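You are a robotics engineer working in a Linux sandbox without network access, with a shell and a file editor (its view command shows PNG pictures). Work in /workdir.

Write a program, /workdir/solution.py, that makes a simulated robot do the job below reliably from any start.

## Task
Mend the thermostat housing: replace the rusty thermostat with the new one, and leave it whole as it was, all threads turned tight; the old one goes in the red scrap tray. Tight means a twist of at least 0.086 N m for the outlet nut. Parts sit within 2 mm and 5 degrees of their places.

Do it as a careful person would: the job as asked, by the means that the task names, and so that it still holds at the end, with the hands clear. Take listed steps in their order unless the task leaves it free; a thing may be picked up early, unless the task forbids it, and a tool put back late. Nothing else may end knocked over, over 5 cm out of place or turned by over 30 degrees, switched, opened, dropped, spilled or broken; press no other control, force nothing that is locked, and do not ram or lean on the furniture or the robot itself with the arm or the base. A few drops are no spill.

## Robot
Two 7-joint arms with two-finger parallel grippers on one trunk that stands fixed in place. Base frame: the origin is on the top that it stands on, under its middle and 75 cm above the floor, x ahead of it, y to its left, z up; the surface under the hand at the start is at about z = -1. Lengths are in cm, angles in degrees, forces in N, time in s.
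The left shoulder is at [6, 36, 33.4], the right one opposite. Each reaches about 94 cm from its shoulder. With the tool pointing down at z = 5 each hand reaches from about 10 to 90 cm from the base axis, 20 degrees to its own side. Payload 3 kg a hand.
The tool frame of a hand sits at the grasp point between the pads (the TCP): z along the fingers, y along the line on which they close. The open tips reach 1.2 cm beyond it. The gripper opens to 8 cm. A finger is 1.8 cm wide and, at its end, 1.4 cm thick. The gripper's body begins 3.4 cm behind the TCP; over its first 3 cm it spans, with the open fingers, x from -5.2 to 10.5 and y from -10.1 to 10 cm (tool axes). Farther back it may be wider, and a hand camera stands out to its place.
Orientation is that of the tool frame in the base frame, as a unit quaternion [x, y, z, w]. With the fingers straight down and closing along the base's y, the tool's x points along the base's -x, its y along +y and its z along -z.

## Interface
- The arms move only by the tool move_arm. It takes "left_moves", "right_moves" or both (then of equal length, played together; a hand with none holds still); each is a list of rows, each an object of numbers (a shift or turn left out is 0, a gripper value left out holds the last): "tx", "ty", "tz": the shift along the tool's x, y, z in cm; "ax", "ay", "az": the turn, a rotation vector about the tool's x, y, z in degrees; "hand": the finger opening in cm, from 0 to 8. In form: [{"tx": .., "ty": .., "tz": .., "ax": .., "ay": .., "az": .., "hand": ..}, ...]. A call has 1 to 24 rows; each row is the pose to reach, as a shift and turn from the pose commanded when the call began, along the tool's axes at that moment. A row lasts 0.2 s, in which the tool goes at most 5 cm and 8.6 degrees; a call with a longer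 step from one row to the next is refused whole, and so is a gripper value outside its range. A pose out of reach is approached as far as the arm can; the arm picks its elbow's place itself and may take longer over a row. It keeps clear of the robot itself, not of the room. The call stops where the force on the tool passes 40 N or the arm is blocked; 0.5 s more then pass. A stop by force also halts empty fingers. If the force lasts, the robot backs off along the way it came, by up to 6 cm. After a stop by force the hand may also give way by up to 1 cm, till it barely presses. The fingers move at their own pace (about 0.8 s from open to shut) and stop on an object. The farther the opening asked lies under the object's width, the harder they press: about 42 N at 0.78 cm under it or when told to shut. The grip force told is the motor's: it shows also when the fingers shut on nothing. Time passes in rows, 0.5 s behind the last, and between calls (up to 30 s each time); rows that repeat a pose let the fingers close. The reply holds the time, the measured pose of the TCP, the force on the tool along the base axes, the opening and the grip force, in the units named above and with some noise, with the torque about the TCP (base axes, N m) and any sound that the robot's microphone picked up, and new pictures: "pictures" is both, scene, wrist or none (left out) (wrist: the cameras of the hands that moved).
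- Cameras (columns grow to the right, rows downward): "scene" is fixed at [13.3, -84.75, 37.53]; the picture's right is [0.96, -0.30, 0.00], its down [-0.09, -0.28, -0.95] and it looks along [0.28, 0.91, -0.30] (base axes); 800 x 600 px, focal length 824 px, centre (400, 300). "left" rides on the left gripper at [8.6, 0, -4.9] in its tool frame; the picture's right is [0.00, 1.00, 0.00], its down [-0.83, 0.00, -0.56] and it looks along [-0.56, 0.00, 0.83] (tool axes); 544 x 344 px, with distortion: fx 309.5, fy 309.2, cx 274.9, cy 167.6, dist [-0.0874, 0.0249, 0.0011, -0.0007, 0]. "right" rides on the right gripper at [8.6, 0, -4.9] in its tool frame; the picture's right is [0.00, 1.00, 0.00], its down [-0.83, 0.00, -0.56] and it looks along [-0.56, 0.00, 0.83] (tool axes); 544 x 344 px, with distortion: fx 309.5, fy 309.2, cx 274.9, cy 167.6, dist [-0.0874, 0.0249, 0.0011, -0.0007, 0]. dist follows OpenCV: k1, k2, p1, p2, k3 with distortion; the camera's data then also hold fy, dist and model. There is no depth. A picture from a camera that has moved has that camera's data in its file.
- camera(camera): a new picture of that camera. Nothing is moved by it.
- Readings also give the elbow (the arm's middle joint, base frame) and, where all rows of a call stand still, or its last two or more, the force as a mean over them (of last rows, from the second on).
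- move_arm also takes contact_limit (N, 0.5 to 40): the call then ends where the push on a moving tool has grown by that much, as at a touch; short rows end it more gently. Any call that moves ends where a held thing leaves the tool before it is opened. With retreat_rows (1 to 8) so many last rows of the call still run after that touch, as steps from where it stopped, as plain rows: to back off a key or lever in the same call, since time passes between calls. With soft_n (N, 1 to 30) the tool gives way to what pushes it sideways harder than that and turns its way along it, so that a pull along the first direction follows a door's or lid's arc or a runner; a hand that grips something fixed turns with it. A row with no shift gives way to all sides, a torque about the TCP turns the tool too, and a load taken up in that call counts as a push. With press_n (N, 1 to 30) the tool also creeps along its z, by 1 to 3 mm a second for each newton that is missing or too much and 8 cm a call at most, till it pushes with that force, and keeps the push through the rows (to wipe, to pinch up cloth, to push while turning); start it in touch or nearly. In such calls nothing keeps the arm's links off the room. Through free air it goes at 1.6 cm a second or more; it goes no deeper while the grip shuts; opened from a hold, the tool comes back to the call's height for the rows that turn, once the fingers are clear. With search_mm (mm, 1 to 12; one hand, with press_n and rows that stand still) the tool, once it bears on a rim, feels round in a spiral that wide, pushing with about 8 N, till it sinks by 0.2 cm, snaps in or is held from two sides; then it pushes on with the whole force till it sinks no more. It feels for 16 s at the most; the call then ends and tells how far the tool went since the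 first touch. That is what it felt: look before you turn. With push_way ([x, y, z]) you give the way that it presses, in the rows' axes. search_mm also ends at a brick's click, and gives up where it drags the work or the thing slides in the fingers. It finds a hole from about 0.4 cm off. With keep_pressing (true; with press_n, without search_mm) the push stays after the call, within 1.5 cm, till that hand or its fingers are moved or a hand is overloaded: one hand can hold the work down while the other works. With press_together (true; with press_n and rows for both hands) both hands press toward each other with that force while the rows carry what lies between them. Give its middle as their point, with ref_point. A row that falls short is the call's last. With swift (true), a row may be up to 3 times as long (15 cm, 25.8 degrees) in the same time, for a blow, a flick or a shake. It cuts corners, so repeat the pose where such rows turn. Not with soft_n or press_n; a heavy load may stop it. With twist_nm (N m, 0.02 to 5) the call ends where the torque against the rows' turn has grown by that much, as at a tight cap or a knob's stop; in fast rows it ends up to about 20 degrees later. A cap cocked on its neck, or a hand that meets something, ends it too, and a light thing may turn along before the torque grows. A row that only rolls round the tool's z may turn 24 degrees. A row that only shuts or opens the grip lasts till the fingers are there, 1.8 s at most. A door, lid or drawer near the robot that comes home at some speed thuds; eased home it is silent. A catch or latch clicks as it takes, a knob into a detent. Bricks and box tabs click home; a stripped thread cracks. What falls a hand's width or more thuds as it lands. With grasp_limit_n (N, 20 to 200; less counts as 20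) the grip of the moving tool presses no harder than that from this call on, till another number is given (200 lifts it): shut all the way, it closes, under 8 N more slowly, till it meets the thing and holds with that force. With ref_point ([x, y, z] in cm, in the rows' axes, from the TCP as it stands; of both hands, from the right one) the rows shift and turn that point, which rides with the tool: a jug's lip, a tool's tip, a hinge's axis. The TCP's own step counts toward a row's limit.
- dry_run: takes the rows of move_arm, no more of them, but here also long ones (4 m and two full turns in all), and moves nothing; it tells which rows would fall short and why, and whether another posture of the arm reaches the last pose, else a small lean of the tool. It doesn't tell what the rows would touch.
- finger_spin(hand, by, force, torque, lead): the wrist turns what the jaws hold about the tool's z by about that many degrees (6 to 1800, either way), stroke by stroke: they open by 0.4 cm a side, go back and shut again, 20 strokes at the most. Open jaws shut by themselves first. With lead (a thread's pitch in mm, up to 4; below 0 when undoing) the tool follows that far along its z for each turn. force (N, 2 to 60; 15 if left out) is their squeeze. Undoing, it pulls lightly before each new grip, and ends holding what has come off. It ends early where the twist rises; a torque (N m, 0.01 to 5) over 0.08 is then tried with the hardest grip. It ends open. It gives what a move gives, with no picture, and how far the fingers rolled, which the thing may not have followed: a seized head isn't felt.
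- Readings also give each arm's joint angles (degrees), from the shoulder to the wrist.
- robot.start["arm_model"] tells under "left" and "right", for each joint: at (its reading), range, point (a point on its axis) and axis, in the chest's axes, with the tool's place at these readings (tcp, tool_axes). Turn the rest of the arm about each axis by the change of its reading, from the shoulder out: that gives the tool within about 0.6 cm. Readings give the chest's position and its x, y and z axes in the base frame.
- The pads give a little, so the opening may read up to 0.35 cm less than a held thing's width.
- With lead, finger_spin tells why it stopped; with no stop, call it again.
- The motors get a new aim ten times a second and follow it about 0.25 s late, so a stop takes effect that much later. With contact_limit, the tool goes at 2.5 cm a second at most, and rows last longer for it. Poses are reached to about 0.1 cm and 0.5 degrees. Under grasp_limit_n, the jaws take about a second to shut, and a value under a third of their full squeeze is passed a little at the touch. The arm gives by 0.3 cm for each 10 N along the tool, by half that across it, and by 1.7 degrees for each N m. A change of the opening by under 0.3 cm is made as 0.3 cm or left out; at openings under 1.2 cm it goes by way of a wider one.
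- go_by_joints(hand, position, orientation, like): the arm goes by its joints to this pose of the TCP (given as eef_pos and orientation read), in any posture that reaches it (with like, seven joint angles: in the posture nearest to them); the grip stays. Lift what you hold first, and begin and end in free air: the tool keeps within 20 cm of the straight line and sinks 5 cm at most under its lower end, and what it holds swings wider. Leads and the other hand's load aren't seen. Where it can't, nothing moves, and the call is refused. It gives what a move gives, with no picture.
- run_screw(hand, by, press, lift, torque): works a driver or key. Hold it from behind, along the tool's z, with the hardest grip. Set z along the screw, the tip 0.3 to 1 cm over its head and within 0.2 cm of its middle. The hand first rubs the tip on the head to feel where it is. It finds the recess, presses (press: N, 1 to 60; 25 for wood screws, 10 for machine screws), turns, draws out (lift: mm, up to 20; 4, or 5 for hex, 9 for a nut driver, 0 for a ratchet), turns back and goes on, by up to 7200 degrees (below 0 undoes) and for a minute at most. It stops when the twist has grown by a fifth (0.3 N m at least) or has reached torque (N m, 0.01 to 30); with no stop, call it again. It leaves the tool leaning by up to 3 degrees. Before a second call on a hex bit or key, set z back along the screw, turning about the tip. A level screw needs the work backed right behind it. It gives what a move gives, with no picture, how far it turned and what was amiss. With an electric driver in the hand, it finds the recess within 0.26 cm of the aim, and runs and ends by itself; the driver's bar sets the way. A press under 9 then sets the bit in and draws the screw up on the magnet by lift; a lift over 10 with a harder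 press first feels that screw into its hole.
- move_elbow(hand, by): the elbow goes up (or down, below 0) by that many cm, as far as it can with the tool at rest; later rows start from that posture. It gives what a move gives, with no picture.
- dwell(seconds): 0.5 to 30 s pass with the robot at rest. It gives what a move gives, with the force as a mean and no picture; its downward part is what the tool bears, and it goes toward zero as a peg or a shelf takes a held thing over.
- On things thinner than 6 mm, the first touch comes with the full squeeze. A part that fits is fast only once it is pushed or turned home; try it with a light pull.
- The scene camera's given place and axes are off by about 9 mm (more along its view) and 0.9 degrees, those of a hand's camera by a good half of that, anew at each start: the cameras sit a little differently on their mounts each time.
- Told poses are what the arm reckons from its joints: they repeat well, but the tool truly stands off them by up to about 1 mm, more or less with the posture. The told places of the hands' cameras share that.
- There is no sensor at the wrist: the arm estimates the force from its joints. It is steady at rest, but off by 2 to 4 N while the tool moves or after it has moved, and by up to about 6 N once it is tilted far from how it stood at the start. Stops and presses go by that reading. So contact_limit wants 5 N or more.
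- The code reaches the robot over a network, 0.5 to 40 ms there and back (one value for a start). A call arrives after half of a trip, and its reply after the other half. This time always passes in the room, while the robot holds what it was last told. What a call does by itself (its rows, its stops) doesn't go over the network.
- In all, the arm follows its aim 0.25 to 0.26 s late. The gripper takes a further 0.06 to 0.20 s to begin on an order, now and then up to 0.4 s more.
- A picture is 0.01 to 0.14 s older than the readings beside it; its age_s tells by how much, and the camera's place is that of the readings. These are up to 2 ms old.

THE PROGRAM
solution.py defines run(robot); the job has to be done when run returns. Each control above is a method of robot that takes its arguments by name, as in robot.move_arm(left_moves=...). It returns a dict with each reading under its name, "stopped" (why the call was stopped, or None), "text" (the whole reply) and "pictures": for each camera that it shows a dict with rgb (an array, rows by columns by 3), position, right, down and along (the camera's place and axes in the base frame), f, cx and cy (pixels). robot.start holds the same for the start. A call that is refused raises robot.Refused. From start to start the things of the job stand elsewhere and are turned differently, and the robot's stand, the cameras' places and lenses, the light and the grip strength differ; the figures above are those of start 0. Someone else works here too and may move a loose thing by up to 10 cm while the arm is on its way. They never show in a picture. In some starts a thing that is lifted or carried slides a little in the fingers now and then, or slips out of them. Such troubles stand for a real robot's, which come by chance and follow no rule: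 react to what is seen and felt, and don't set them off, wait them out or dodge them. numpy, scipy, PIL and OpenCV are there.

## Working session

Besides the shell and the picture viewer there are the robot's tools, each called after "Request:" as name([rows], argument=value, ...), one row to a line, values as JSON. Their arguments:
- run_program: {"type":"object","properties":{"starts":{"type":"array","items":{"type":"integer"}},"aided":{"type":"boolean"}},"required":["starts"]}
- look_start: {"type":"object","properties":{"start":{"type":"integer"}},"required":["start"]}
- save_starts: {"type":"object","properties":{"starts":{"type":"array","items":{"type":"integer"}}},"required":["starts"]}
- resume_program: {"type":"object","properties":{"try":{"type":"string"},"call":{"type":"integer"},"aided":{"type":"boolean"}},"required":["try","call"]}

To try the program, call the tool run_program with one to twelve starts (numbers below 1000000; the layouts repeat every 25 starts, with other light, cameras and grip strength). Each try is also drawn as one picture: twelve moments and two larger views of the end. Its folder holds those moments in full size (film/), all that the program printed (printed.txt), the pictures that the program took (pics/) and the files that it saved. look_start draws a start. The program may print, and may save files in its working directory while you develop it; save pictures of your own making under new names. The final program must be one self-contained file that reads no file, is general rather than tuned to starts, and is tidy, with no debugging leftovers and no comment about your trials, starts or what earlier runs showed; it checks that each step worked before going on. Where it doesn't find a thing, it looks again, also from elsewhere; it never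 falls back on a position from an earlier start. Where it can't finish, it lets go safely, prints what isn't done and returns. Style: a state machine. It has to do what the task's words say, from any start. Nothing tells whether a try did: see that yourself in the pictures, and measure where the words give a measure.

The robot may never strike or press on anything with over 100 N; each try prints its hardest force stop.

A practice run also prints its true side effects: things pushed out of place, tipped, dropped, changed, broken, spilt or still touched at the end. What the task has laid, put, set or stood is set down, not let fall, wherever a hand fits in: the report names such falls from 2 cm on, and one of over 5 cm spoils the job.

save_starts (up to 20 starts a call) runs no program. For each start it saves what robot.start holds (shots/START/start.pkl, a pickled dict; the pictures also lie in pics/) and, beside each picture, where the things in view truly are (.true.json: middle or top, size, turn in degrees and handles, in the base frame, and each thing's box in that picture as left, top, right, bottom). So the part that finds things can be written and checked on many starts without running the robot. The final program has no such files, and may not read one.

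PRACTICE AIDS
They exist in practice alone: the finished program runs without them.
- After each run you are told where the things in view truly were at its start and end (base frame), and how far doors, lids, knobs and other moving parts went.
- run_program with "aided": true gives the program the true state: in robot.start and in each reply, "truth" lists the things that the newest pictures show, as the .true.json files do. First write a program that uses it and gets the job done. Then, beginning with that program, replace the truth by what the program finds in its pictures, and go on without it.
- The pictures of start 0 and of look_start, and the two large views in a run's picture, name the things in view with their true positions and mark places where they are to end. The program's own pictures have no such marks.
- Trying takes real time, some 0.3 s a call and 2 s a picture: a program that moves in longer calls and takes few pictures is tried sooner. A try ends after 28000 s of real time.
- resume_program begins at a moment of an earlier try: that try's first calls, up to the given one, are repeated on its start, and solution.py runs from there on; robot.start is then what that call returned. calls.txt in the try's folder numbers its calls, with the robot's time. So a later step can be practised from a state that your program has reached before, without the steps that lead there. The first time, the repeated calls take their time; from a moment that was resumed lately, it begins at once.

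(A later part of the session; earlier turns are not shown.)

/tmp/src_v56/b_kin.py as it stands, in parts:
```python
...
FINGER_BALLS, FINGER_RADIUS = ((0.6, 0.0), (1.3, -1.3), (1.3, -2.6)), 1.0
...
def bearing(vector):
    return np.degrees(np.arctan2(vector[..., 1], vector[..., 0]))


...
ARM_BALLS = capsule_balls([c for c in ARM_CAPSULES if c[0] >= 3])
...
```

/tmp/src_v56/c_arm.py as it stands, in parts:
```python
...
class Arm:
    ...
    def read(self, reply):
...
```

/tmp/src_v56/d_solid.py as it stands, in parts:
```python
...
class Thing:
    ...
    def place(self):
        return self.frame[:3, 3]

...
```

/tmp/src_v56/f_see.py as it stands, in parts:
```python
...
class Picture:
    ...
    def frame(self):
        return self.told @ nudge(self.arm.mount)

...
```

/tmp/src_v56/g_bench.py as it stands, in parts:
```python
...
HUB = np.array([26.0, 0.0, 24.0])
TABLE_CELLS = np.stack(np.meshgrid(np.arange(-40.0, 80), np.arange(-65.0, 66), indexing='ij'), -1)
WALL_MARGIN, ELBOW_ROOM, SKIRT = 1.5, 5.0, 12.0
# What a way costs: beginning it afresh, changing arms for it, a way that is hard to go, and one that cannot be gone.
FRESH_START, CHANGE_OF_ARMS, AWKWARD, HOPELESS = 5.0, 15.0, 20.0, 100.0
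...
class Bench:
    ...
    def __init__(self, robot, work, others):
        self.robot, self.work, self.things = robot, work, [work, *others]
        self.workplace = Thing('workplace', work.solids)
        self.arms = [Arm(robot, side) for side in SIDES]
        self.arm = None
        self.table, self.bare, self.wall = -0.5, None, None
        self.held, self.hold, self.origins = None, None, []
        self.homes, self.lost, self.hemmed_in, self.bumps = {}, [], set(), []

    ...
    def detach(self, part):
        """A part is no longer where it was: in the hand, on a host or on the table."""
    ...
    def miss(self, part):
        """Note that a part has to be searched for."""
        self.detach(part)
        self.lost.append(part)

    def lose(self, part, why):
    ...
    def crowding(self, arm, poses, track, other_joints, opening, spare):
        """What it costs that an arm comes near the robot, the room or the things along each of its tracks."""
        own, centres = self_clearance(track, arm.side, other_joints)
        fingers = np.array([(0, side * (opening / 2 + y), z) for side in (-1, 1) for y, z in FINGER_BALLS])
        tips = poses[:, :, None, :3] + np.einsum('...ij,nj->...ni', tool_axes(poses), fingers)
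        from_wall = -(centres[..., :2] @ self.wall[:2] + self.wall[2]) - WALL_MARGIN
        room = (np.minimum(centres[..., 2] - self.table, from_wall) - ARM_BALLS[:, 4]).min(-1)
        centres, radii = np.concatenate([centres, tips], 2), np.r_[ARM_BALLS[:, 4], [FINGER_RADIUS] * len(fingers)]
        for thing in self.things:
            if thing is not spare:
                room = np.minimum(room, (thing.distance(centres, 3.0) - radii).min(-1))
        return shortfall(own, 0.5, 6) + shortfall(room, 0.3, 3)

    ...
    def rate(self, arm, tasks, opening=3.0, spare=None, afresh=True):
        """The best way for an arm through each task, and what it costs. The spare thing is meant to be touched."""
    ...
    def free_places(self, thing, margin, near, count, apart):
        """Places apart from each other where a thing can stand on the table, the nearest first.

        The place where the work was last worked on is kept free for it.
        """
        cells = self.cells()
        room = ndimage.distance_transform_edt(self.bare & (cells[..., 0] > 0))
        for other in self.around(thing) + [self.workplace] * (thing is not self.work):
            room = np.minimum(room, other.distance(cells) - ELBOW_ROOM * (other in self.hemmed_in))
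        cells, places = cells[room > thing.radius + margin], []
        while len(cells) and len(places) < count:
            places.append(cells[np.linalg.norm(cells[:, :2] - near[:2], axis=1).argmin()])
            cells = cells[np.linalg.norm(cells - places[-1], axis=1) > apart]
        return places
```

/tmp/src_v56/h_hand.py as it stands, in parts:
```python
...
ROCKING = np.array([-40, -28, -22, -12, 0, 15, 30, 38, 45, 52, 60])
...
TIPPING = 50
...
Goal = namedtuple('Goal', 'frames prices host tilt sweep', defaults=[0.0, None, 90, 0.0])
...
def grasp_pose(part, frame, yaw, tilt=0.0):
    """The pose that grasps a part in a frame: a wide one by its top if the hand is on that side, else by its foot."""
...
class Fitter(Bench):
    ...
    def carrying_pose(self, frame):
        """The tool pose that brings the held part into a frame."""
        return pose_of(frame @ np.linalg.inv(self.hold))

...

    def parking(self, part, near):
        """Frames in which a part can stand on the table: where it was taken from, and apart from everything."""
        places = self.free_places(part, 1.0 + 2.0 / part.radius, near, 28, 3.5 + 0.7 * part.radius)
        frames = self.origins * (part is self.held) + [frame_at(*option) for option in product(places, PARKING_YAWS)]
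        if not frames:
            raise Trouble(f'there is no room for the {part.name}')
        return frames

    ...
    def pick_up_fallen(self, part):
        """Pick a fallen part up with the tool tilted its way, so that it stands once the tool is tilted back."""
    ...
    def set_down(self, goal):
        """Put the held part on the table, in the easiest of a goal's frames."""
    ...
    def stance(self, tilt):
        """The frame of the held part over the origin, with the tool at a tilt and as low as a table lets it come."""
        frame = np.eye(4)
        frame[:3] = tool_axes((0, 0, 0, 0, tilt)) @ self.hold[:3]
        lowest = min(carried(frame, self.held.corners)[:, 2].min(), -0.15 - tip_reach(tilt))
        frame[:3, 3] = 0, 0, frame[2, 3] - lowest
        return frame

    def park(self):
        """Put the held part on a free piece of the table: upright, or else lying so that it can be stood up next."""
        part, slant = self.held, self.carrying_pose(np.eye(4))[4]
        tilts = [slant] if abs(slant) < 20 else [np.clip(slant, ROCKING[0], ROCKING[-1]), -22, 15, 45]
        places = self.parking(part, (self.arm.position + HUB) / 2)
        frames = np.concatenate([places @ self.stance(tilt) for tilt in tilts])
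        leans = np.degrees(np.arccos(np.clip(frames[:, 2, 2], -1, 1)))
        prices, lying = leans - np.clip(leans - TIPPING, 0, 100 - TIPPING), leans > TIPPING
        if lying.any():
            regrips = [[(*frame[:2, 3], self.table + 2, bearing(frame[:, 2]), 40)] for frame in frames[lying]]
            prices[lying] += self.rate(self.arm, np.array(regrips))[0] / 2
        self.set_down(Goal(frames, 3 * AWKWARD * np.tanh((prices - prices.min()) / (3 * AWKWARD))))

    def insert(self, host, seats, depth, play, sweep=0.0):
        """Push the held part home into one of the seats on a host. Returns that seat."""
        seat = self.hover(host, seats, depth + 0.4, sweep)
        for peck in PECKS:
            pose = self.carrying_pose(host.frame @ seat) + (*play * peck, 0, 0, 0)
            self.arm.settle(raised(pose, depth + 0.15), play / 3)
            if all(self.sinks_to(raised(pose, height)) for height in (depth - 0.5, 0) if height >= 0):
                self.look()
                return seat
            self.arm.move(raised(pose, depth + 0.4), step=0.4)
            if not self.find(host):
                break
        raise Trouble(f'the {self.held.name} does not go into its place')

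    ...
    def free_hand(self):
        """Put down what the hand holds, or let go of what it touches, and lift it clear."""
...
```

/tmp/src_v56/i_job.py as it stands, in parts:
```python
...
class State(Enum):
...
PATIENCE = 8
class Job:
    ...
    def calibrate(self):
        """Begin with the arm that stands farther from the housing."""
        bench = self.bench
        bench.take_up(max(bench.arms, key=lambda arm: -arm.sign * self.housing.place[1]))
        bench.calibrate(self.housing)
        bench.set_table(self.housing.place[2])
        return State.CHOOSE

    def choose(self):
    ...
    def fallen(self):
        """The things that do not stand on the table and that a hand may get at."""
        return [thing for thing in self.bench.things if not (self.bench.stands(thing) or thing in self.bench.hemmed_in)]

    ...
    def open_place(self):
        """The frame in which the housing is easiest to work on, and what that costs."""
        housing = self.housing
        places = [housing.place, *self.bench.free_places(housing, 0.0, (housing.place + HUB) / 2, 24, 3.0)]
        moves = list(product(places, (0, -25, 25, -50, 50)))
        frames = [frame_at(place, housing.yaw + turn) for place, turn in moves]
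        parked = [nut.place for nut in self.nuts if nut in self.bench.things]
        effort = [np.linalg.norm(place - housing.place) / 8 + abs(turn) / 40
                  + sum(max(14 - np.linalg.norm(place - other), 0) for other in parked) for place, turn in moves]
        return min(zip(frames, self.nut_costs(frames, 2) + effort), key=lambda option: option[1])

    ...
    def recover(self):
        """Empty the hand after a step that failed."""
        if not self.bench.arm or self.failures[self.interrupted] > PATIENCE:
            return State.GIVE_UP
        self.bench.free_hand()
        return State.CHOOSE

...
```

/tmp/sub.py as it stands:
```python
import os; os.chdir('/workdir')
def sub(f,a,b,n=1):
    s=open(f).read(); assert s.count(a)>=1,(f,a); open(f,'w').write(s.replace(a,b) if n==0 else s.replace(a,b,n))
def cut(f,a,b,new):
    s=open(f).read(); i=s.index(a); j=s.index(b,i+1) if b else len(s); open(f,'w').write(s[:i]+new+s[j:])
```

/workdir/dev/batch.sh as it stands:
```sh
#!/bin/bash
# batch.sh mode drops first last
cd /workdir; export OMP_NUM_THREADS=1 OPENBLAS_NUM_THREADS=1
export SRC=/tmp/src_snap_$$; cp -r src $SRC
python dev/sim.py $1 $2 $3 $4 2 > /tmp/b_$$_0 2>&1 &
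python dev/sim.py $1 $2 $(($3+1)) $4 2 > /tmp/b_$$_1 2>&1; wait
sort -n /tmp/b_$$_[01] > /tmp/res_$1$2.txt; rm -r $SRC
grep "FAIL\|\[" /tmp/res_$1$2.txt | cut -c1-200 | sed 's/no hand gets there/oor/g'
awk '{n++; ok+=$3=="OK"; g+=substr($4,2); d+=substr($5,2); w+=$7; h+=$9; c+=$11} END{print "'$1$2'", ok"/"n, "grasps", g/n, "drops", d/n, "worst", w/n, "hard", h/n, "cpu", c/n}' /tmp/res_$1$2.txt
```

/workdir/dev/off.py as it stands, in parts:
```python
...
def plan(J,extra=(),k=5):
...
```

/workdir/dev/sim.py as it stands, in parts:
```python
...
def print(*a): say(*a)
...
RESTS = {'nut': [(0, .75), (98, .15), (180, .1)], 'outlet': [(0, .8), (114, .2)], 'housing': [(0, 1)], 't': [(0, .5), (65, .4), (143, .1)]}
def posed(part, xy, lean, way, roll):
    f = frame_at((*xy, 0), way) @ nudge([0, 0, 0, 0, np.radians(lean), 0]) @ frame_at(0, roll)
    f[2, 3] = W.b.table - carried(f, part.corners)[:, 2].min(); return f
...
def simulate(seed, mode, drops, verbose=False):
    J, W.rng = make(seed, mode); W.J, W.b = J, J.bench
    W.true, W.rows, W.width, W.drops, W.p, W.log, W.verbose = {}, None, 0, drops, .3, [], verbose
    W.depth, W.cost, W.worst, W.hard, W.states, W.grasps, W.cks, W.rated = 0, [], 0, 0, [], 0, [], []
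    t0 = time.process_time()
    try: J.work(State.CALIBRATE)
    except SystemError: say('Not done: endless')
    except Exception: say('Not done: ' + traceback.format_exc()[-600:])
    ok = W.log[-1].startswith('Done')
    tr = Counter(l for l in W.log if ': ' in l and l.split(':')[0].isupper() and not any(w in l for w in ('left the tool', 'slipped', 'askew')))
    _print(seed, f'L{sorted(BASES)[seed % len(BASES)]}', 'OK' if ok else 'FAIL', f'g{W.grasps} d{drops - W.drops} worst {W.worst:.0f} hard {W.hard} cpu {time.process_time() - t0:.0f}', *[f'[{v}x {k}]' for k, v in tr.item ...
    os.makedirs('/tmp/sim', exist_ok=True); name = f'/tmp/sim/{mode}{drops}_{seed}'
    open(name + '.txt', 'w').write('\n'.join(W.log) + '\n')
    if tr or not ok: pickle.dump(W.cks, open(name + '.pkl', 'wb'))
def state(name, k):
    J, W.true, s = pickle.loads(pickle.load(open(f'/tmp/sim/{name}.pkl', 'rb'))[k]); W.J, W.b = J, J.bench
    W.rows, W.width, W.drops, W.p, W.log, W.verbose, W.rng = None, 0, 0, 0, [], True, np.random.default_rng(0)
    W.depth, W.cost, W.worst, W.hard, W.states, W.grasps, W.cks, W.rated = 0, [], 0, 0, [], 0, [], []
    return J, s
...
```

```bash
cd /workdir && sed -n 43,90p /tmp/sim/same1_21.txt | cut -c1-160; echo; sed -n 32,200p /tmp/sim/same1_23.txt | grep -n "" | sed -n 20,75p | cut -c1-170; cat src/b_kin.py
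```

```text
MAKE_WAY
  go left [  24.  -12.    5. -305.    0.] c=5 top=10 l2 r4 l2 r126 l3 l1 r126
  grasp housing
  go left [ 24. -12.   5.   5.  -0.] c=16 top=7 l16 l18
SEARCH
  go left [ 13.   2.  21. -80.   0.] c=5 top=24 l3 l1 r3
  go left [  25.   -2.   21. -130.    0.] c=3 top=21 l2
  go left [  30.  -16.   21. -195.    0.] c=1 top=21 l1
  go left [ 15. -12.  11. -50.   0.] c=4 top=24 l3 l2 r4
  go left [  14.  -13.    7. -160.    0.] c=4 top=11 l2 l1 r2
  go left [  14.  -12.    7. -195.    0.] c=2 top=10 l0
STAND_UP
  oor reach l102 l110 r123
STAND_UP: no hand gets there
RECOVER
MAKE_WAY
  go left [ 24. -12.   5.   5.   0.] c=5 top=14 l2 r4 l2 r126 l5 l2 r126
  grasp housing
  go left [ 24. -12.   5.   5.  -0.] c=1 top=7 l1
SEARCH
  go left [ 13.   2.  21. -80.   0.] c=5 top=24 l3 l1 r3
  go left [  25.   -2.   21. -130.    0.] c=3 top=21 l2
  go left [  30.  -16.   21. -195.    0.] c=1 top=21 l1
  go left [ 15. -12.  11. -50.   0.] c=4 top=24 l3 l2 r4
  go left [  14.  -13.    7. -160.    0.] c=4 top=11 l2 l1 r2
  go left [  14.  -12.    7. -195.    0.] c=2 top=10 l1
STAND_UP
  oor reach l102 l110 r123
STAND_UP: no hand gets there
RECOVER
MAKE_WAY
  go left [ 24. -12.   5.   5.   0.] c=5 top=14 l2 r4 l2 r126 l5 l2 r126
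  grasp housing
  go left [ 24. -12.   5.   5.  -0.] c=1 top=7 l1
SEARCH
  go left [ 14.  -5.  21. -80.   0.] c=5 top=24 l3 l1 r3
  go left [  21.   -7.   21. -130.    0.] c=2 top=21 l2
  go left [  30.  -16.   21. -195.    0.] c=1 top=21 l1
  go left [ 15. -12.  11. -50.   0.] c=4 top=24 l3 l2 r4
  go left [  14.  -13.    7. -160.    0.] c=4 top=11 l2 l1 r2
  go left [  14.  -12.    7. -195.    0.] c=2 top=10 l1
STAND_UP
  oor reach l102 l110 r123
STAND_UP: no hand gets there
RECOVER
MAKE_WAY
  go left [ 24. -12.   5.   5.   0.] c=5 top=14 l2 r4 l2 r126 l5 l2 r126
  grasp housing

20:  go right [24. -3.  6. 13.  0.] c=13 top=13 r13 r23
21:FIT_OUTLET
22:  go right [ 45.  38.   5.  40. -15.] c=3 top=24 l2 r2 l1 r1 r3 r2 l2
23:  grasp outlet
24:  go right [ 24.  -3.  10. 233. -15.] c=20 top=14 r20 r22
25:FIT_NUT
26:  oor reach l2 r2 l3 r2 r102 r139 l113
27:  oor reach l1 r2 l3 r2 l1 r2 r102 r139 l113
28:  oor reach l3 r2 r102 r139 l113
29:FIT_NUT: no hand gets there
30:RECOVER
31:FIT_NUT
32:  take_up left
33:  go left [  24.  -19.    1. -240.    0.] c=4 top=38 l2 r2 l4 r4 r14 r12 l3 r3 l3
34:  grasp nut
35:  go left [ 21.   0.   9. -39.   0.] c=21 top=13 l17 l26
36:TIGHTEN_NUT
37:MAKE_WAY
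38:  go left [  24.   -3.   10. -107.    0.] c=1 top=13 l2 r2 l1 r1 l0
39:  grasp housing
40:  go left [ 23.   1.  10. -57.  -0.] c=2 top=12 l2
41:FIT_NUT
42:  oor reach l2 r2 l3 r2 l104 l113 r133
43:  oor reach l1 r2 l3 r2 l1 r2 l104 l113 r133
44:  oor reach l3 r2 l104 l113 r133
45:FIT_NUT: no hand gets there
46:RECOVER
47:MAKE_WAY
48:  go left [ 23.   1.  10. -57.   0.] c=0 top=17 l2 r2 l1 r1 l0
49:  grasp housing
50:  go left [ 23.   1.  10. -57.  -0.] c=1 top=11 l1
51:FIT_NUT
52:  oor reach l2 r2 l3 r2 l104 l113 r133
53:  oor reach l1 r2 l3 r2 l1 r2 l104 l113 r133
54:  oor reach l3 r2 l104 l113 r133
55:FIT_NUT: no hand gets there
56:RECOVER
57:MAKE_WAY
58:  go left [ 23.   1.  10. -57.   0.] c=0 top=17 l2 r2 l1 r1 l0
59:  grasp housing
60:  go left [ 23.   1.  10. -57.  -0.] c=1 top=11 l1
61:FIT_NUT
62:  oor reach l2 r2 l3 r2 l104 l113 r133
63:  oor reach l1 r2 l3 r2 l1 r2 l104 l113 r133
64:  oor reach l3 r2 l104 l113 r133
65:FIT_NUT: no hand gets there
66:RECOVER
67:MAKE_WAY
68:  go left [ 23.   1.  10. -57.   0.] c=0 top=17 l2 r2 l1 r1 l0
69:  grasp housing
70:  go left [ 23.   1.  10. -57.  -0.] c=1 top=11 l1
71:FIT_NUT
72:  oor reach l2 r2 l3 r2 l104 l113 r133
73:  oor reach l1 r2 l3 r2 l1 r2 l104 l113 r133
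74:  oor reach l3 r2 l104 l113 r133
75:FIT_NUT: no hand gets there


# ---------------------------------------------------------------- the robot's shape

SIDES = {'left': 1.0, 'right': -1.0}
SHOULDER = (6.0, 36.0)
# The frame of each link in that of the one before, from its two offsets and the cosine and sine of its twist.
LINKS = np.array([[(1, 0, 0, a), (0, c, -s, -s * d), (0, s, c, c * d), (0, 0, 0, 1)] for a, d, c, s in [
    (0, 33.4, 1, 0), (0, 0, 0, -1), (0, 31.6, 0, 1), (8.25, 0, 0, 1), (-8.25, 38.4, 0, -1), (0, 0, 0, 1),
    (8.8, 20.7, 0, 1)]])
JOINT_SIGN = np.array([1, 1, 1, -1, 1, -1, 1.0])
JOINT_ZERO = np.array([0, 0, 0, 0, 0, 180, 180.0])
# The sixth joint is kept above zero, where the wrist would flip over.
JOINT_LOW = np.array([-164, -99, -164, 6, -164, 0, -209.0])
JOINT_HIGH = np.array([164, 99, 164, 174, 164, 179, 119.0])
# Capsules as (link, one end, other end, radius); link 7 is the tool frame.
ARM_CAPSULES = [
    (0, (-10, 0, 0), (-2, 0, 1), 9.5), (0, (0, 0, 6), (0, 0, 20), 6.8),
    (1, (0, -1, -10), (0, -5, 0), 6.0), (1, (0, -7, 0), (0, 7, 0), 6.0),
    (2, (0, 0, 5), (0, -10, 1), 6.0), (2, (0, -12, 0), (0, -22, 0), 6.0),
    (3, (1, 0, -7), (8.25, 4, 0), 5.6), (4, (0, 0, -5.5), (0, 0, 5.5), 5.5), (4, (0, 0, 4), (-8.25, 8, 0), 5.6),
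    (5, (0, 0, -28), (0, 0, -21), 5.6), (5, (0, 3, -18), (0, 5, -16), 4.5), (5, (0, 8, -13), (0, 9, -5), 3.2),
    (5, (0, 8, 0), (0, 0, 0), 4.8), (6, (4, 0, 0), (8.8, 0, 0), 4.8), (6, (8.8, 4, 0), (8.8, -6, 0), 4.6),
    (7, (3, 0, -12.5), (6, 0, -12.5), 3.0), (7, (0, -7.7, -9.2), (0, 7.7, -9.2), 3.0),
    (7, (0, -8, -5.6), (0, 8, -5.6), 2.3), (7, (8.7, 0, -5.3), (8.7, 0, -5.3), 2.0),
    (7, (-4, -1.2, -5.9), (-4, 1.2, -5.9), 1.9), (7, (-3.6, 0, -9), (-3.6, 0, -9), 2.4)]
MAST_CAPSULES = [((0, 0, 1), (0, 0, 5), 5.0), ((-8, 0, 10), (4.3, 0, 10), 2.8), ((0, 0, 11), (-14, 0, 80), 1.8)]
# Balls that fill a finger, as (distance from its pad, place along the tool).
FINGER_BALLS, FINGER_RADIUS = ((0.6, 0.0), (1.3, -1.3), (1.3, -2.6)), 1.0
ARMS_APART = 2.5


def heading(angle):
    """The level unit vector(s) at this angle from the base's x."""
    angle = np.radians(angle)
    return np.stack([np.cos(angle), np.sin(angle)], -1)


def bearing(vector):
    return np.degrees(np.arctan2(vector[..., 1], vector[..., 0]))


def wrap(angle, period=360.0):
    return (angle + period / 2) % period - period / 2


def turn_z(angle):
    c, s = heading(angle)
    return np.array([[c, -s, 0], [s, c, 0], [0, 0, 1.0]])


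def tool_axes(pose):
    """Rotation matrices of tool poses."""
    pose = np.asarray(pose, float)
    yaw, tilt = np.radians(pose[..., 3]), np.radians(pose[..., 4])
    c, s, ct, st = np.cos(yaw), np.sin(yaw), np.cos(tilt), np.sin(tilt)
    return np.stack([np.stack([-c * ct, -s * ct, st], -1), np.stack([-s, c, 0 * c], -1),
                     np.stack([-c * st, -s * st, -ct], -1)], -1)


def pose_of(frame):
    """The tool pose nearest to a frame."""
    return np.array([*frame[:3, 3], bearing(frame[:, 1]) - 90, np.degrees(np.arctan2(frame[2, 0], -frame[2, 2]))])


def link_frames(joints, side):
    """Frames of the links 0 to 7 for any batch of joint angles. The left arm is the right one's mirror image."""
    angles = np.radians(np.asarray(joints) * JOINT_SIGN + JOINT_ZERO)[..., None]
    steps = np.tile(LINKS, (*angles.shape[:-2], 1, 1, 1))
    steps[..., 0] = np.cos(angles) * LINKS[..., 0] + np.sin(angles) * LINKS[..., 1]
    steps[..., 1] = np.cos(angles) * LINKS[..., 1] - np.sin(angles) * LINKS[..., 0]
    frames = [np.zeros_like(steps[..., 0, :, :]) + np.diag([1, -SIDES[side], 1, 1])]
    frames[0][..., :2, 3] = SHOULDER[0], SIDES[side] * SHOULDER[1]
    for i in range(len(LINKS)):
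        frames.append(frames[-1] @ steps[..., i, :, :])
    frames[-1] = frames[-1] * [1, -SIDES[side], 1, 1]
    return np.stack(frames, -3)


def roll_out(joints, paths, side):
    """Joint angles along each of a batch of tool paths, and how far the tool falls short on them."""
    joints = np.tile(np.asarray(joints, float), (len(paths), 1))
    wanted = tool_axes(paths)
    track, short = [], []
    for k in range(paths.shape[1]):
        for attempt in range(3):
            frames = link_frames(joints, side)
            tool = frames[:, 7]
            turn = 0.5 * np.cross(tool[:, :3, :3], wanted[:, k], axis=1).sum(2)
            error = np.concatenate([(paths[:, k, :3] - tool[:, :3, 3]) / 30, turn], 1)
            if attempt == 2:
                break
            axes = frames[:, 1:, :3, 2] * (-SIDES[side] * JOINT_SIGN)[:, None]
            levers = np.cross(axes, tool[:, None, :3, 3] - frames[:, 1:, :3, 3]) / 30
            columns = np.concatenate([levers, axes], 2)
            gram = columns.transpose(0, 2, 1) @ columns + 1e-3 * np.eye(6)
            step = np.degrees(columns @ np.linalg.solve(gram, error[..., None]))[..., 0]
            joints = np.clip(joints + np.clip(step, -25, 25), JOINT_LOW, JOINT_HIGH)
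        track.append(joints)
        short.append(30 * np.linalg.norm(error, axis=1))
    return np.stack(track, 1), np.stack(short, 1)


def capsule_balls(capsules):
    """Rows of (link, x, y, z, radius) that fill the capsules."""
    balls = []
    for link, a, b, radius in capsules:
        count = 1 + int(np.ceil(np.linalg.norm(np.subtract(a, b)) / (1.3 * radius)))
        balls += [(link, *point, radius) for point in np.linspace(a, b, count)]
    return np.array(balls)


ARM_BALLS = capsule_balls([c for c in ARM_CAPSULES if c[0] >= 3])


def ball_centres(frames):
    own = frames[..., ARM_BALLS[:, 0].astype(int), :3, :]
    return np.einsum('...nij,nj->...ni', own[..., :3], ARM_BALLS[:, 1:4]) + own[..., 3]


def placed_capsules(joints, side, last_link=7):
    frames = link_frames(joints, side)
    return [(frames[link, :3] @ (*a, 1), frames[link, :3] @ (*b, 1), radius)
            for link, a, b, radius in ARM_CAPSULES if link <= last_link]


def capsule_distance(points, capsules):
    """Distance from each point to the nearest of the capsules."""
    columns = np.float32(points.reshape(-1, 3).T.copy())
    nearest = np.inf
    for a, b, radius in capsules:
        along, offset = np.float32(np.subtract(b, a)), columns - np.float32(a)[:, None]
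        offset -= along[:, None] * np.clip(along @ offset / (along @ along + 1e-9), 0, 1)
        nearest = np.minimum(nearest, np.sqrt((offset * offset).sum(0)) - radius)
    return nearest.reshape(points.shape[:-1])


def self_clearance(track, side, other_joints):
    """How far an arm stays from the mast, the other arm and its own column."""
    other = 'left' if side == 'right' else 'right'
    frames = link_frames(track, side)
    centres = ball_centres(frames)
    gaps = np.minimum(capsule_distance(centres, MAST_CAPSULES),
                      capsule_distance(centres, placed_capsules(other_joints, other)) - ARMS_APART) - ARM_BALLS[:, 4]
    outer = ARM_BALLS[:, 0] >= 6
    own = capsule_distance(centres[..., outer, :], placed_capsules(np.zeros(7), side, 0))
    shoulder = frames[..., 1, :3, :]
    local = (centres[..., outer, :] - shoulder[..., None, :, 3]) @ shoulder[..., :3]
    own = np.minimum(own, capsule_distance(local, [c[1:] for c in ARM_CAPSULES if c[0] == 1]))
    return np.minimum(gaps.min(-1), (own - ARM_BALLS[outer, 4]).min(-1)), centres
```

```bash
cd /workdir && export OMP_NUM_THREADS=1 OPENBLAS_NUM_THREADS=1 && cat > /tmp/a.py <<'EOF'
import sys; sys.argv=sys.argv[:1]
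exec(open('/workdir/dev/sim.py').read())
C=pickle.load(open('/tmp/sim/same1_6.pkl','rb'))
ks=[k for k,c in enumerate(C) if pickle.loads(c)[2]=='STAND_UP']
J,s=state('same1_6',ks[1]); b=J.bench; part=J.fallen()[0]
print([(t.name,t.place.round(1),round(t.yaw)) for t in b.things])
grips = list(product(bearing(part.frame[:, 2]) - part.yaw + np.arange(0, 360, 22.5), ROCKING))
tasks=np.array([[grasp_pose(part, part.frame,*g)] for g in grips])
for arm in b.arms:
    c,w=b.rate(arm,tasks,2.9,part)
    print(arm.side,np.sort(c)[:5], tasks[c.argmin()])
    T=b.things
    for t in T:
        if t is part: continue
        b.things=[x for x in T if x is not t]
        c,w=b.rate(arm,tasks,2.9,part); print('  without',t.name,c.min(), tasks[c.argmin()])
    b.things=T
cv2.imwrite('/workdir/view/p.png',plan(J))
EOF
python /tmp/a.py
```

```text
[('scrap tray', array([11.2, 13.8, -0.9]), 100), ('leaflet', array([ 35.4, -16.8,  -0.9]), 3), ('new thermostat', array([ 26.6, -10.5,  -0.9]), -2), ('nut', array([40. , 14. , -0.9]), -60), ('housing', array([25. ,  2. , -0.9]), 65), ('nut', array([13. ,  2.3, -0. ]), -101)]
left [115.07 118.64 121.29 125.41 127.82] [[ 12.75   2.44   0.89 493.2   52.  ]]
  without scrap tray 115.1 [[ 12.75   2.44   0.89 493.2   52.  ]]
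  without leaflet 115.1 [[ 12.75   2.44   0.89 493.2   52.  ]]
  without new thermostat 115.1 [[ 12.75   2.44   0.89 493.2   52.  ]]
  without nut 115.1 [[ 12.75   2.44   0.89 493.2   52.  ]]
  without housing 15.0 [[ 12.75   2.44   0.94 313.2   38.  ]]
right [124.89 126.56 127.53 127.96 128.55] [[ 12.75   2.44   0.8  470.7  -12.  ]]
  without scrap tray 124.9 [[ 12.75   2.44   0.8  470.7  -12.  ]]
  without leaflet 124.9 [[ 12.75   2.44   0.8  470.7  -12.  ]]
  without new thermostat 124.9 [[ 12.75   2.44   0.8  470.7  -12.  ]]
  without nut 124.9 [[ 12.75   2.44   0.8  470.7  -12.  ]]
  without housing 16.6 [[ 12.75   2.44   0.94 313.2   38.  ]]
```

```bash
cd /workdir && export OMP_NUM_THREADS=1 OPENBLAS_NUM_THREADS=1 && cat > /tmp/e2.py <<'EOF'
exec(open('/tmp/sub.py').read())
sub('src/g_bench.py', "WALL_MARGIN, ELBOW_ROOM, SKIRT = 1.5, 5.0, 12.0\n", """WALL_MARGIN, SKIRT = 1.5, 12.0
# Each time that no hand gets at a thing, this much more room is left round it and the fingers pass this much closer.
ELBOW_ROOM, DARING = 4.0, 0.2
""")
sub('src/g_bench.py', "self.homes, self.lost, self.hemmed_in, self.bumps = {}, [], set(), []", """self.homes, self.lost, self.bumps = {}, [], []
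        self.hemmed_in, self.balks = set(), Counter()""")
sub('src/g_bench.py', "        centres, radii = np.concatenate([centres, tips], 2), np.r_[ARM_BALLS[:, 4], [FINGER_RADIUS] * len(fingers)]\n",
"""        centres = np.concatenate([centres, tips], 2)
        radii = np.r_[ARM_BALLS[:, 4], [FINGER_RADIUS - DARING * self.balks[spare]] * len(fingers)]
""")
sub('src/g_bench.py', "ELBOW_ROOM * (other in self.hemmed_in))", "ELBOW_ROOM * self.balks[other])")
sub('src/h_hand.py', """        self.detach(part)
        self.origins = [""", """        self.detach(part)
        del self.balks[part]
        self.origins = [""")
sub('src/i_job.py', """        if not self.bench.arm or self.failures[self.interrupted] > PATIENCE:
            return State.GIVE_UP
        self.bench.free_hand()
""", """        bench = self.bench
        if not bench.arm or self.failures[self.interrupted] > PATIENCE:
            return State.GIVE_UP
        bench.balks.update([thing for thing in bench.hemmed_in if bench.balks[thing] < 3])
        bench.free_hand()
""")
sub('src/i_job.py', """        places = [housing.place, *self.bench.free_places(housing, 0.0, (housing.place + HUB) / 2, 24, 3.0)]
""", """        places = self.bench.free_places(housing, 0.0, (housing.place + HUB) / 2, 24, 3.0)
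        if not (places and self.bench.hemmed_in):
            places.append(housing.place)
""")
EOF
python /tmp/e2.py && awk 'length>120' src/*.py; (python dev/sim.py same 1 6,23,20 & python dev/sim.py same 1 21,17,26,35; wait)
```

```text
6 L6 OK g20 d1 worst 31 hard 1 cpu 52 [1x STAND_UP: no hand gets there] 
21 L22 FAIL g13 d1 worst 37 hard 4 cpu 53 [1x STAND_UP: no hand gets there] [1x MAKE_WAY: no hand gets there] 
17 L18 OK g13 d1 worst 25 hard 0 cpu 22 [1x FIT_NUT: no hand gets there] 
23 L24 OK g15 d1 worst 28 hard 0 cpu 42 [2x FIT_NUT: no hand gets there] 
26 L2 OK g16 d1 worst 24 hard 0 cpu 38 [1x STAND_UP: no hand gets there] 
20 L21 OK g17 d1 worst 33 hard 1 cpu 45 [1x STAND_UP: no hand gets there] 
35 L12 OK g14 d1 worst 29 hard 0 cpu 32 [1x FIT_NUT: no hand gets there] 
```

```bash
cd /workdir && sed -n 40,75p /tmp/sim/same1_21.txt | cut -c1-160; tail -3 /tmp/sim/same1_21.txt
```

```text
  go left [  24.  -12.    9. -205.   30.] c=1 top=17 l4 r3 l0 l1 r2
  grasp outlet
  go left [  33.  -37.    4. -260.   30.] c=15 top=14 l15 l21
MAKE_WAY
  oor reach l29 r11 l105 r126 l3 l1 r126
MAKE_WAY: no hand gets there
RECOVER
STAND_UP
  go left [  16.  -13.    1. -194.   45.] c=37 top=12 l37 l25 r54
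  grasp nut
  go left [   7.  -12.    1. -240.   15.] c=25 top=11 l32 l25 l33
LANDS nut [  7.01 -12.02   0.3 ] 180 gaps []
STAND_UP: the nut was put down askew
RECOVER
SEARCH
  take_up left
  go left [  3.  11.  31. -80.   0.] c=7 top=38 l104 l7 r125 l17 l7
  take_up left
  go left [  16.   -1.   21. -130.    0.] c=1 top=38 l7 l1 r2 l7 l1
  go left [  21.  -12.   21. -180.    0.] c=1 top=21 l1
  oor views l130 l131 r32
  go left [  16.   -9.   16. -160.    0.] c=2 top=21 l0 l1 r2
  go left [  16.  -14.   16. -195.    0.] c=2 top=16 l2 l2 r17
STAND_UP
  go left [   7.  -12.    1. -218.  -22.] c=15 top=16 l12 l11 r127
  grasp nut
  go left [   7.  -11.    1. -240.  -22.] c=18 top=7 l37 l18 l34
LANDS nut [  7.14 -11.12   0.3 ] 180 gaps []
STAND_UP: the nut was put down askew
RECOVER
SEARCH
  go left [  3.  12.  31. -80.   0.] c=12 top=31 l12 l9 r34
  take_up left
  go left [  16.   -0.   21. -130.    0.] c=1 top=38 l6 l1 r2 l7 l1
  go left [  21.  -11.   21. -180.    0.] c=1 top=21 l1
  oor views l125 l129 r30
RECOVER
GIVE_UP
Not done: scrapping the rusty thermostat, seating the new thermostat, refitting the outlet, tightening the nuts, putting the housing back
```

```bash
cd /workdir && export OMP_NUM_THREADS=1 OPENBLAS_NUM_THREADS=1 && cat > /tmp/a.py <<'EOF'
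import sys; sys.argv=sys.argv[:1]
exec(open('/workdir/dev/sim.py').read())
C=pickle.load(open('/tmp/sim/same1_21.pkl','rb'))
ks=[k for k,c in enumerate(C) if pickle.loads(c)[2]=='STAND_UP']
J,s=state('same1_21',ks[1]); b=J.bench; part=J.fallen()[0]
b.pick_up_fallen(part)
part, slant = b.held, b.carrying_pose(np.eye(4))[4]
tilts = [slant] if abs(slant) < 20 else [np.clip(slant, ROCKING[0], ROCKING[-1]), -22, 15, 45]
places = b.parking(part, (b.arm.position + HUB) / 2)
print(slant,tilts,len(places))
for tilt in tilts:
    frames=places @ b.stance(tilt)
    leans = np.degrees(np.arccos(np.clip(frames[:, 2, 2], -1, 1)))
    regrips = [[(*frame[:2, 3], b.table + 2, bearing(frame[:, 2]), 40)] for frame in frames]
    r=b.rate(b.arm, np.array(regrips))[0]
    c=b.rate(b.arm, np.array([[b.carrying_pose(f)] for f in frames]),2.2)[0]
    print(tilt,leans[0].round(),'regrip',np.sort(r)[:4],'put',np.sort(c)[:4],'sum',np.sort(c+r/2)[:4], b.carrying_pose(frames[0]))
cv2.imwrite('/workdir/view/p.png',plan(J,[p[:3,3] for p in places]))
EOF
python /tmp/a.py
```

```text
  go left [  16.  -13.    1. -194.   45.] c=37 top=12 l37 l25 r54
  grasp nut
-135.0 [np.float64(-40.0), -22, 15, 45] 168
-40.0 95.0 regrip [32.02 47.04 48.65 52.5 ] put [130.66 131.02 135.81 136.66] sum [177.38 217.58 219.49 221.78] [ 14.32  -3.     0.85   0.   -40.  ]
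-22 113.0 regrip [32.02 47.04 48.65 52.5 ] put [41.43 49.66 52.82 53.97] sum [144.29 151.45 154.63 155.52] [ 14.37  -3.     0.8    0.   -22.  ]
15 150.0 regrip [32.02 47.04 48.65 52.5 ] put [33.46 34.34 36.19 38.59] sum [118.66 121.13 126.03 129.03] [14.66 -3.    1.05  0.   15.  ]
45 180.0 regrip [ 32.37  54.23  56.42 128.82] put [ 41.42  48.35  55.24 127.24] sum [136.31 148.76 155.45 165.72] [15.   -3.    0.98  0.   45.  ]
```

View /workdir/view/p.png

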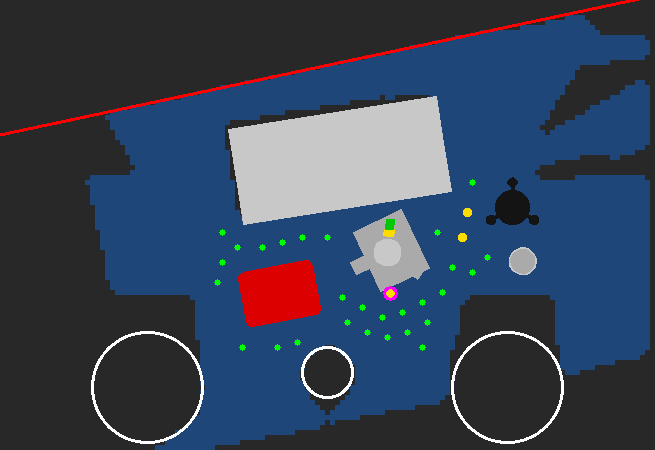

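```bash
cd /workdir && export OMP_NUM_THREADS=1 OPENBLAS_NUM_THREADS=1 && cat > /tmp/e2.py <<'EOF'
exec(open('/tmp/sub.py').read())
sub('src/h_hand.py', '''    def parking(self, part, near):
        """Frames in which a part can stand on the table: where it was taken from, and apart from everything."""
        places = self.free_places(part, 1.0 + 2.0 / part.radius, near, 28, 3.5 + 0.7 * part.radius)
''', '''    def parking(self, part, near, spread=3.5):
        """Frames in which a part can stand on the table: where it was taken from, and apart from everything."""
        places = self.free_places(part, 1.0 + 2.0 / part.radius, near, 28, spread + 0.7 * part.radius)
''')
sub('src/h_hand.py', '''        places = self.parking(part, (self.arm.position + HUB) / 2)
''', '''        places = self.parking(part, (self.arm.position + HUB) / 2, 3.5 if abs(slant) < 20 else 6.0)
''')
EOF
python /tmp/e2.py && python /tmp/a.py && python dev/sim.py same 1 21
```

```text
  go left [  16.  -13.    1. -194.   45.] c=37 top=12 l37 l25 r54
  grasp nut
-135.0 [np.float64(-40.0), -22, 15, 45] 168
-40.0 95.0 regrip [32.02 47.04 48.65 52.5 ] put [130.66 131.02 135.81 136.66] sum [177.38 217.58 219.49 221.78] [ 14.32  -3.     0.85   0.   -40.  ]
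-22 113.0 regrip [32.02 47.04 48.65 52.5 ] put [41.43 49.66 52.82 53.97] sum [144.29 151.45 154.63 155.52] [ 14.37  -3.     0.8    0.   -22.  ]
15 150.0 regrip [32.02 47.04 48.65 52.5 ] put [33.46 34.34 36.19 38.59] sum [118.66 121.13 126.03 129.03] [14.66 -3.    1.05  0.   15.  ]
45 180.0 regrip [ 32.37  54.23  56.42 128.82] put [ 41.42  48.35  55.24 127.24] sum [136.31 148.76 155.45 165.72] [15.   -3.    0.98  0.   45.  ]
21 L22 FAIL g13 d1 worst 37 hard 2 cpu 50 [1x STAND_UP: no hand gets there] [1x MAKE_WAY: no hand gets there] 
```

```bash
cd /workdir && export OMP_NUM_THREADS=1 OPENBLAS_NUM_THREADS=1 && sed -i 's|places = b.parking(part, (b.arm.position + HUB) / 2)|places = b.parking(part, (b.arm.position + HUB) / 2, 6.0)|' /tmp/a.py && cat >> /tmp/a.py <<'EOF'
frames=places @ b.stance(-22)
P=np.array([b.carrying_pose(f) for f in frames])
c=b.rate(b.arm, P[:,None],2.2)[0]
h=b.held; b.held=None
regrips = np.array([[(*frame[:2, 3], b.table + 2, bearing(frame[:, 2]), 40)] for frame in frames])
r=[b.rate(a, regrips)[0] for a in b.arms]
for k in np.argsort(c)[:14]: print(P[k].round(),c[k].round(),regrips[k,0,3].round(),r[0][k].round(),r[1][k].round())
EOF
python /tmp/a.py; grep -A4 "^STAND_UP$" /tmp/sim/same1_21.txt | grep -v "grasp\|--\|STAND" | head -30
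```

```text
  go left [  16.  -13.    1. -194.   45.] c=37 top=12 l37 l25 r54
  grasp nut
-135.0 [np.float64(-40.0), -22, 15, 45] 168
-40.0 95.0 regrip [ 38.46  39.21 129.85 130.06] put [131.02 132.9  133.34 133.75] sum [212.3  225.92 226.42 227.19] [ 14.32  -3.     0.85   0.   -40.  ]
-22 113.0 regrip [ 38.46  39.21 129.85 130.06] put [49.94 50.3  51.32 52.9 ] sum [152.32 153.16 154.84 156.61] [ 14.37  -3.     0.8    0.   -22.  ]
15 150.0 regrip [ 38.46  39.21 129.85 130.06] put [32.65 37.41 39.33 40.15] sum [119.12 119.39 120.55 132.94] [14.66 -3.    1.05  0.   15.  ]
45 180.0 regrip [28.45 33.28 34.19 43.99] put [ 42.72  50.65  52.55 130.06] sum [139.95 157.84 174.85 195.83] [15.   -3.    0.98  0.   45.  ]
[   6.  -14.    1. -240.  -22.] 50.0 120.0 186.0 185.0
[   6.   -7.    1. -240.  -22.] 50.0 120.0 194.0 193.0
[   7.  -19.    1. -120.  -22.] 51.0 -120.0 185.0 230.0
[  7. -19.   1. -60. -22.] 53.0 -60.0 186.0 230.0
[  44.  -35.    1. -180.  -22.] 127.0 180.0 170.0 230.0
[  38.  -30.    1. -240.  -22.] 130.0 120.0 230.0 183.0
[  43.  -36.    1. -240.  -22.] 133.0 120.0 130.0 172.0
[  6. -12.   1. -60. -22.] 134.0 -60.0 232.0 230.0
[  45.  -29.    1. -240.  -22.] 135.0 120.0 230.0 183.0
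[  36.   24.    1. -120.  -22.] 135.0 -120.0 183.0 230.0
[ 12.  -8.   1. -60. -22.] 139.0 -60.0 179.0 229.0
[  33.   29.    1. -180.  -22.] 140.0 180.0 230.0 175.0
[  22.   20.    1. -240.  -22.] 144.0 120.0 230.0 193.0
[  52.  -28.    1. -240.  -22.] 145.0 120.0 230.0 183.0
  oor reach l102 l108 r124
RECOVER
REMOVE_OUTLET
  go left [  16.  -13.    1. -194.   45.] c=37 top=12 l37 l25 r54
  go left [   6.  -13.    1. -240.   15.] c=24 top=11 l28 l24 l33
LANDS nut [  6.01 -13.02   0.3 ] 180 gaps []
  go left [   6.  -13.    1. -218.  -12.] c=11 top=16 l11 l11 r124
  go left [  5. -14.   1. -60.  15.] c=29 top=24 l39 l28 l33
LANDS nut [  5.14 -14.12   0.3 ] 180 gaps []
  go left [   5.  -14.    1. -218.  -12.] c=14 top=16 l14 l15 r33
  go left [  5. -14.   1. -60.  15.] c=29 top=24 l41 l28 l33
LANDS nut [  4.93 -14.02   0.3 ] 180 gaps []
  go left [   5.  -14.    1. -218.  -12.] c=14 top=16 l14 l15 r32
  go left [  5. -14.   1. -60.  15.] c=29 top=24 l41 l28 l33
LANDS nut [  4.93 -13.99   0.3 ] 180 gaps []
  go left [   5.  -14.    1. -217.  -12.] c=13 top=16 l13 l15 r33
  go left [  5. -14.   1. -60.  15.] c=29 top=24 l41 l28 l33
LANDS nut [  5.07 -13.91   0.3 ] 180 gaps []
  go left [   5.  -14.    1. -217.  -12.] c=13 top=16 l13 l15 r34
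  go left [  5. -14.   1. -60.  15.] c=29 top=24 l41 l28 l33
LANDS nut [  5.   -14.05   0.3 ] 180 gaps []
  go left [   5.  -14.    1. -218.  -12.] c=14 top=16 l14 l15 r33
  go left [  5. -14.   1. -60.  15.] c=29 top=24 l41 l28 l33
LANDS nut [  5.06 -14.01   0.3 ] 180 gaps []
  go left [   5.  -14.    1. -217.  -12.] c=13 top=16 l13 l15 r33
  go left [  5. -14.   1. -60.  15.] c=29 top=24 l41 l28 l33
LANDS nut [  5.05 -13.86   0.3 ] 180 gaps []
```

```bash
cd /workdir && export OMP_NUM_THREADS=1 OPENBLAS_NUM_THREADS=1 && cat > /tmp/e2.py <<'EOF'
exec(open('/tmp/sub.py').read())
cut('src/h_hand.py', '''        prices, lying = leans - np.clip''', '''    def insert(''', '''        prices, lying = np.interp(leans, (0, TIPPING, 100, 180), (0, TIPPING, TIPPING, 170)), leans > TIPPING
        if lying.any():
            regrips = [[(*frame[:2, 3], self.table + 2, bearing(frame[:, 2]), 40)] for frame in frames[lying]]
            prices[lying] += np.interp(self.rate(self.arm, np.array(regrips))[0], (0, 60, 230), (0, 30, 45))
        try:
            self.set_down(Goal(frames, prices - prices.min()))
        except OutOfReach:
            self.set_down(Goal(frames, prices / 5))

''')
sub('src/h_hand.py', "3.5 if abs(slant) < 20 else 6.0", "3.5 if abs(slant) < 20 else 5.0")
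EOF
python /tmp/e2.py && python dev/sim.py same 1 21;  grep -A4 "^STAND_UP$" /tmp/sim/same1_21.txt | grep -v "grasp\|--\|STAND" | head -30
```

```text
21 L22 FAIL g13 d1 worst 37 hard 6 cpu 49 [1x STAND_UP: no hand gets there] [1x MAKE_WAY: no hand gets there] 
  oor reach l102 l108 r124
RECOVER
REMOVE_OUTLET
  go left [  16.  -13.    1. -194.   45.] c=37 top=12 l37 l25 r54
  go left [   7.  -12.    1. -300.  -22.] c=30 top=11 l30 l27 l42
LANDS nut [  7.01 -11.02   0.06] 98 gaps []
  go left [  7. -11.   1.  -8.  15.] c=19 top=16 l10 l12 r123
  go left [  6. -13.   1.   0.  15.] c=18 top=7 l36 l18 l34
LANDS nut [  6.14 -14.12   0.06] 98 gaps []
  go left [   6.  -14.    1. -113.   15.] c=22 top=24 l10 l12 r125
  go left [   7.  -17.    1. -120.   15.] c=23 top=7 l32 l23 l34
LANDS nut [  6.93 -17.02   0.06] 98 gaps []
  go left [   7.  -17.    1. -120.    0.] c=20 top=24 l20 l14 r39
  go left [   7.  -17.    1. -300.   15.] c=25 top=7 l32 l24 l33
LANDS nut [  6.93 -16.99   0.06] 98 gaps []
  go left [   7.  -17.    1. -120.    0.] c=17 top=16 l17 l11 r37
  go left [   8.  -10.    1. -240.  -22.] c=35 top=7 l32 l30 l35
LANDS nut [ 8.07 -9.91  0.06] 98 gaps []
  go left [   8.  -10.    1. -240.  -22.] c=18 top=16 l18 l17 r123
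  go left [   6.   -8.    1. -240.  -22.] c=24 top=7 l32 l24 l35
LANDS nut [ 6.   -8.05  0.06] 98 gaps []
  go left [   6.   -8.    1. -240.  -22.] c=22 top=16 l21 l19 r33
  go left [   6.   -8.    1. -240.  -22.] c=24 top=7 l32 l24 l35
LANDS nut [ 6.06 -8.01  0.06] 98 gaps []
  go left [   6.   -8.    1. -240.  -22.] c=22 top=16 l21 l19 r33
  go left [   6.   -8.    1. -240.  -22.] c=24 top=7 l32 l24 l35
LANDS nut [ 6.05 -7.86  0.06] 98 gaps []
```

```bash
cd /workdir && python - <<'EOF'
exec(open('/tmp/sub.py').read())
sub('dev/sim.py', "def posed(", "if os.environ.get('LYING'): RESTS['nut'] = [(0, .0), (98, .6), (180, .4)]\ndef posed(")
sub('dev/sim.py', "drops, .3, [], verbose", "drops, .6 if os.environ.get('LYING') else .3, [], verbose")
EOF
LYING=1 dev/batch.sh same 1 100 148
```

```text
Still running in the background as job /tmp/bash_jobs.1000/013742238c9e (pid 15829).
```

```bash
cat /tmp/bash_jobs.1000/013742238c9e/stdout; cd /tmp/sim; for s in $(seq 100 147); do echo -n "$s:$(grep -c '^STAND_UP$' same1_$s.txt)/$(grep -m1 LANDS same1_$s.txt | sed 's/LANDS \(...\).*\] \([0-9]*\) gaps.*/\1\2/') "; done
```

```text
101 L5 OK g13 d1 worst 24 hard 0 cpu 15 [1x SCRAP_OLD: oor] 
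103 L8 OK g16 d1 worst 27 hard 0 cpu 33 [1x STAND_UP: oor] 
121 L1 OK g16 d1 worst 27 hard 0 cpu 42 [1x STAND_UP: oor] [1x FIT_NUT: oor] 
122 L2 OK g15 d1 worst 34 hard 1 cpu 30 [1x STAND_UP: oor] 
125 L5 OK g16 d1 worst 40 hard 1 cpu 33 [1x STAND_UP: oor] [1x REMOVE_OUTLET: the right arm stopped: fell short] [1x FIT_OUTLET: the right arm stopped: fell short] 
128 L9 FAIL g7 d1 worst 36 hard 1 cpu 67 [1x STAND_UP: oor] [9x SEARCH: the nut is nowhere to be seen] 
132 L13 OK g15 d1 worst 31 hard 1 cpu 26 [1x STAND_UP: oor] 
136 L17 OK g15 d1 worst 24 hard 0 cpu 26 [1x STAND_UP: oor] 
137 L18 OK g15 d1 worst 21 hard 0 cpu 26 [1x STAND_UP: oor] 
139 L20 FAIL g5 d1 worst 33 hard 2 cpu 68 [9x SEARCH: the nut is nowhere to be seen] 
141 L22 OK g18 d1 worst 36 hard 2 cpu 45 [1x STAND_UP: oor] 
142 L23 OK g17 d1 worst 28 hard 0 cpu 37 [1x STAND_UP: oor] 
146 L2 OK g15 d1 worst 23 hard 0 cpu 30 [1x STAND_UP: oor] 
same1 46/48 grasps 13.8125 drops 1 worst 29.7917 hard 0.541667 cpu 26.8333
100:2/nut98 101:0/hou0 102:0/out0 103:3/nut180 104:2/nut98 105:0/hou0 106:0/hou0 107:0/hou0 108:0/hou0 109:1/rus65 110:2/nut98 111:2/nut98 112:1/nut98 113:0/hou0 114:0/hou0 115:2/nut98 116:5/nut180 117:0/out0 118:2/nut180 119:3/nut180 120:0/hou0 121:2/nut98 122:3/nut98 123:2/nut180 124:3/nut98 125:3/nut98 126:0/hou0 127:2/nut98 128:3/nut180 129:0/out0 130:1/nut98 131:2/nut98 132:3/nut180 133:0/hou0 134:0/hou0 135:2/nut180 136:3/nut180 137:3/nut98 138:0/hou0 139:3/nut180 140:2/nut98 141:4/nut98 142:3/nut180 143:4/nut180 144:0/hou0 145:2/nut98 146:3/nut180 147:0/hou0 
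```

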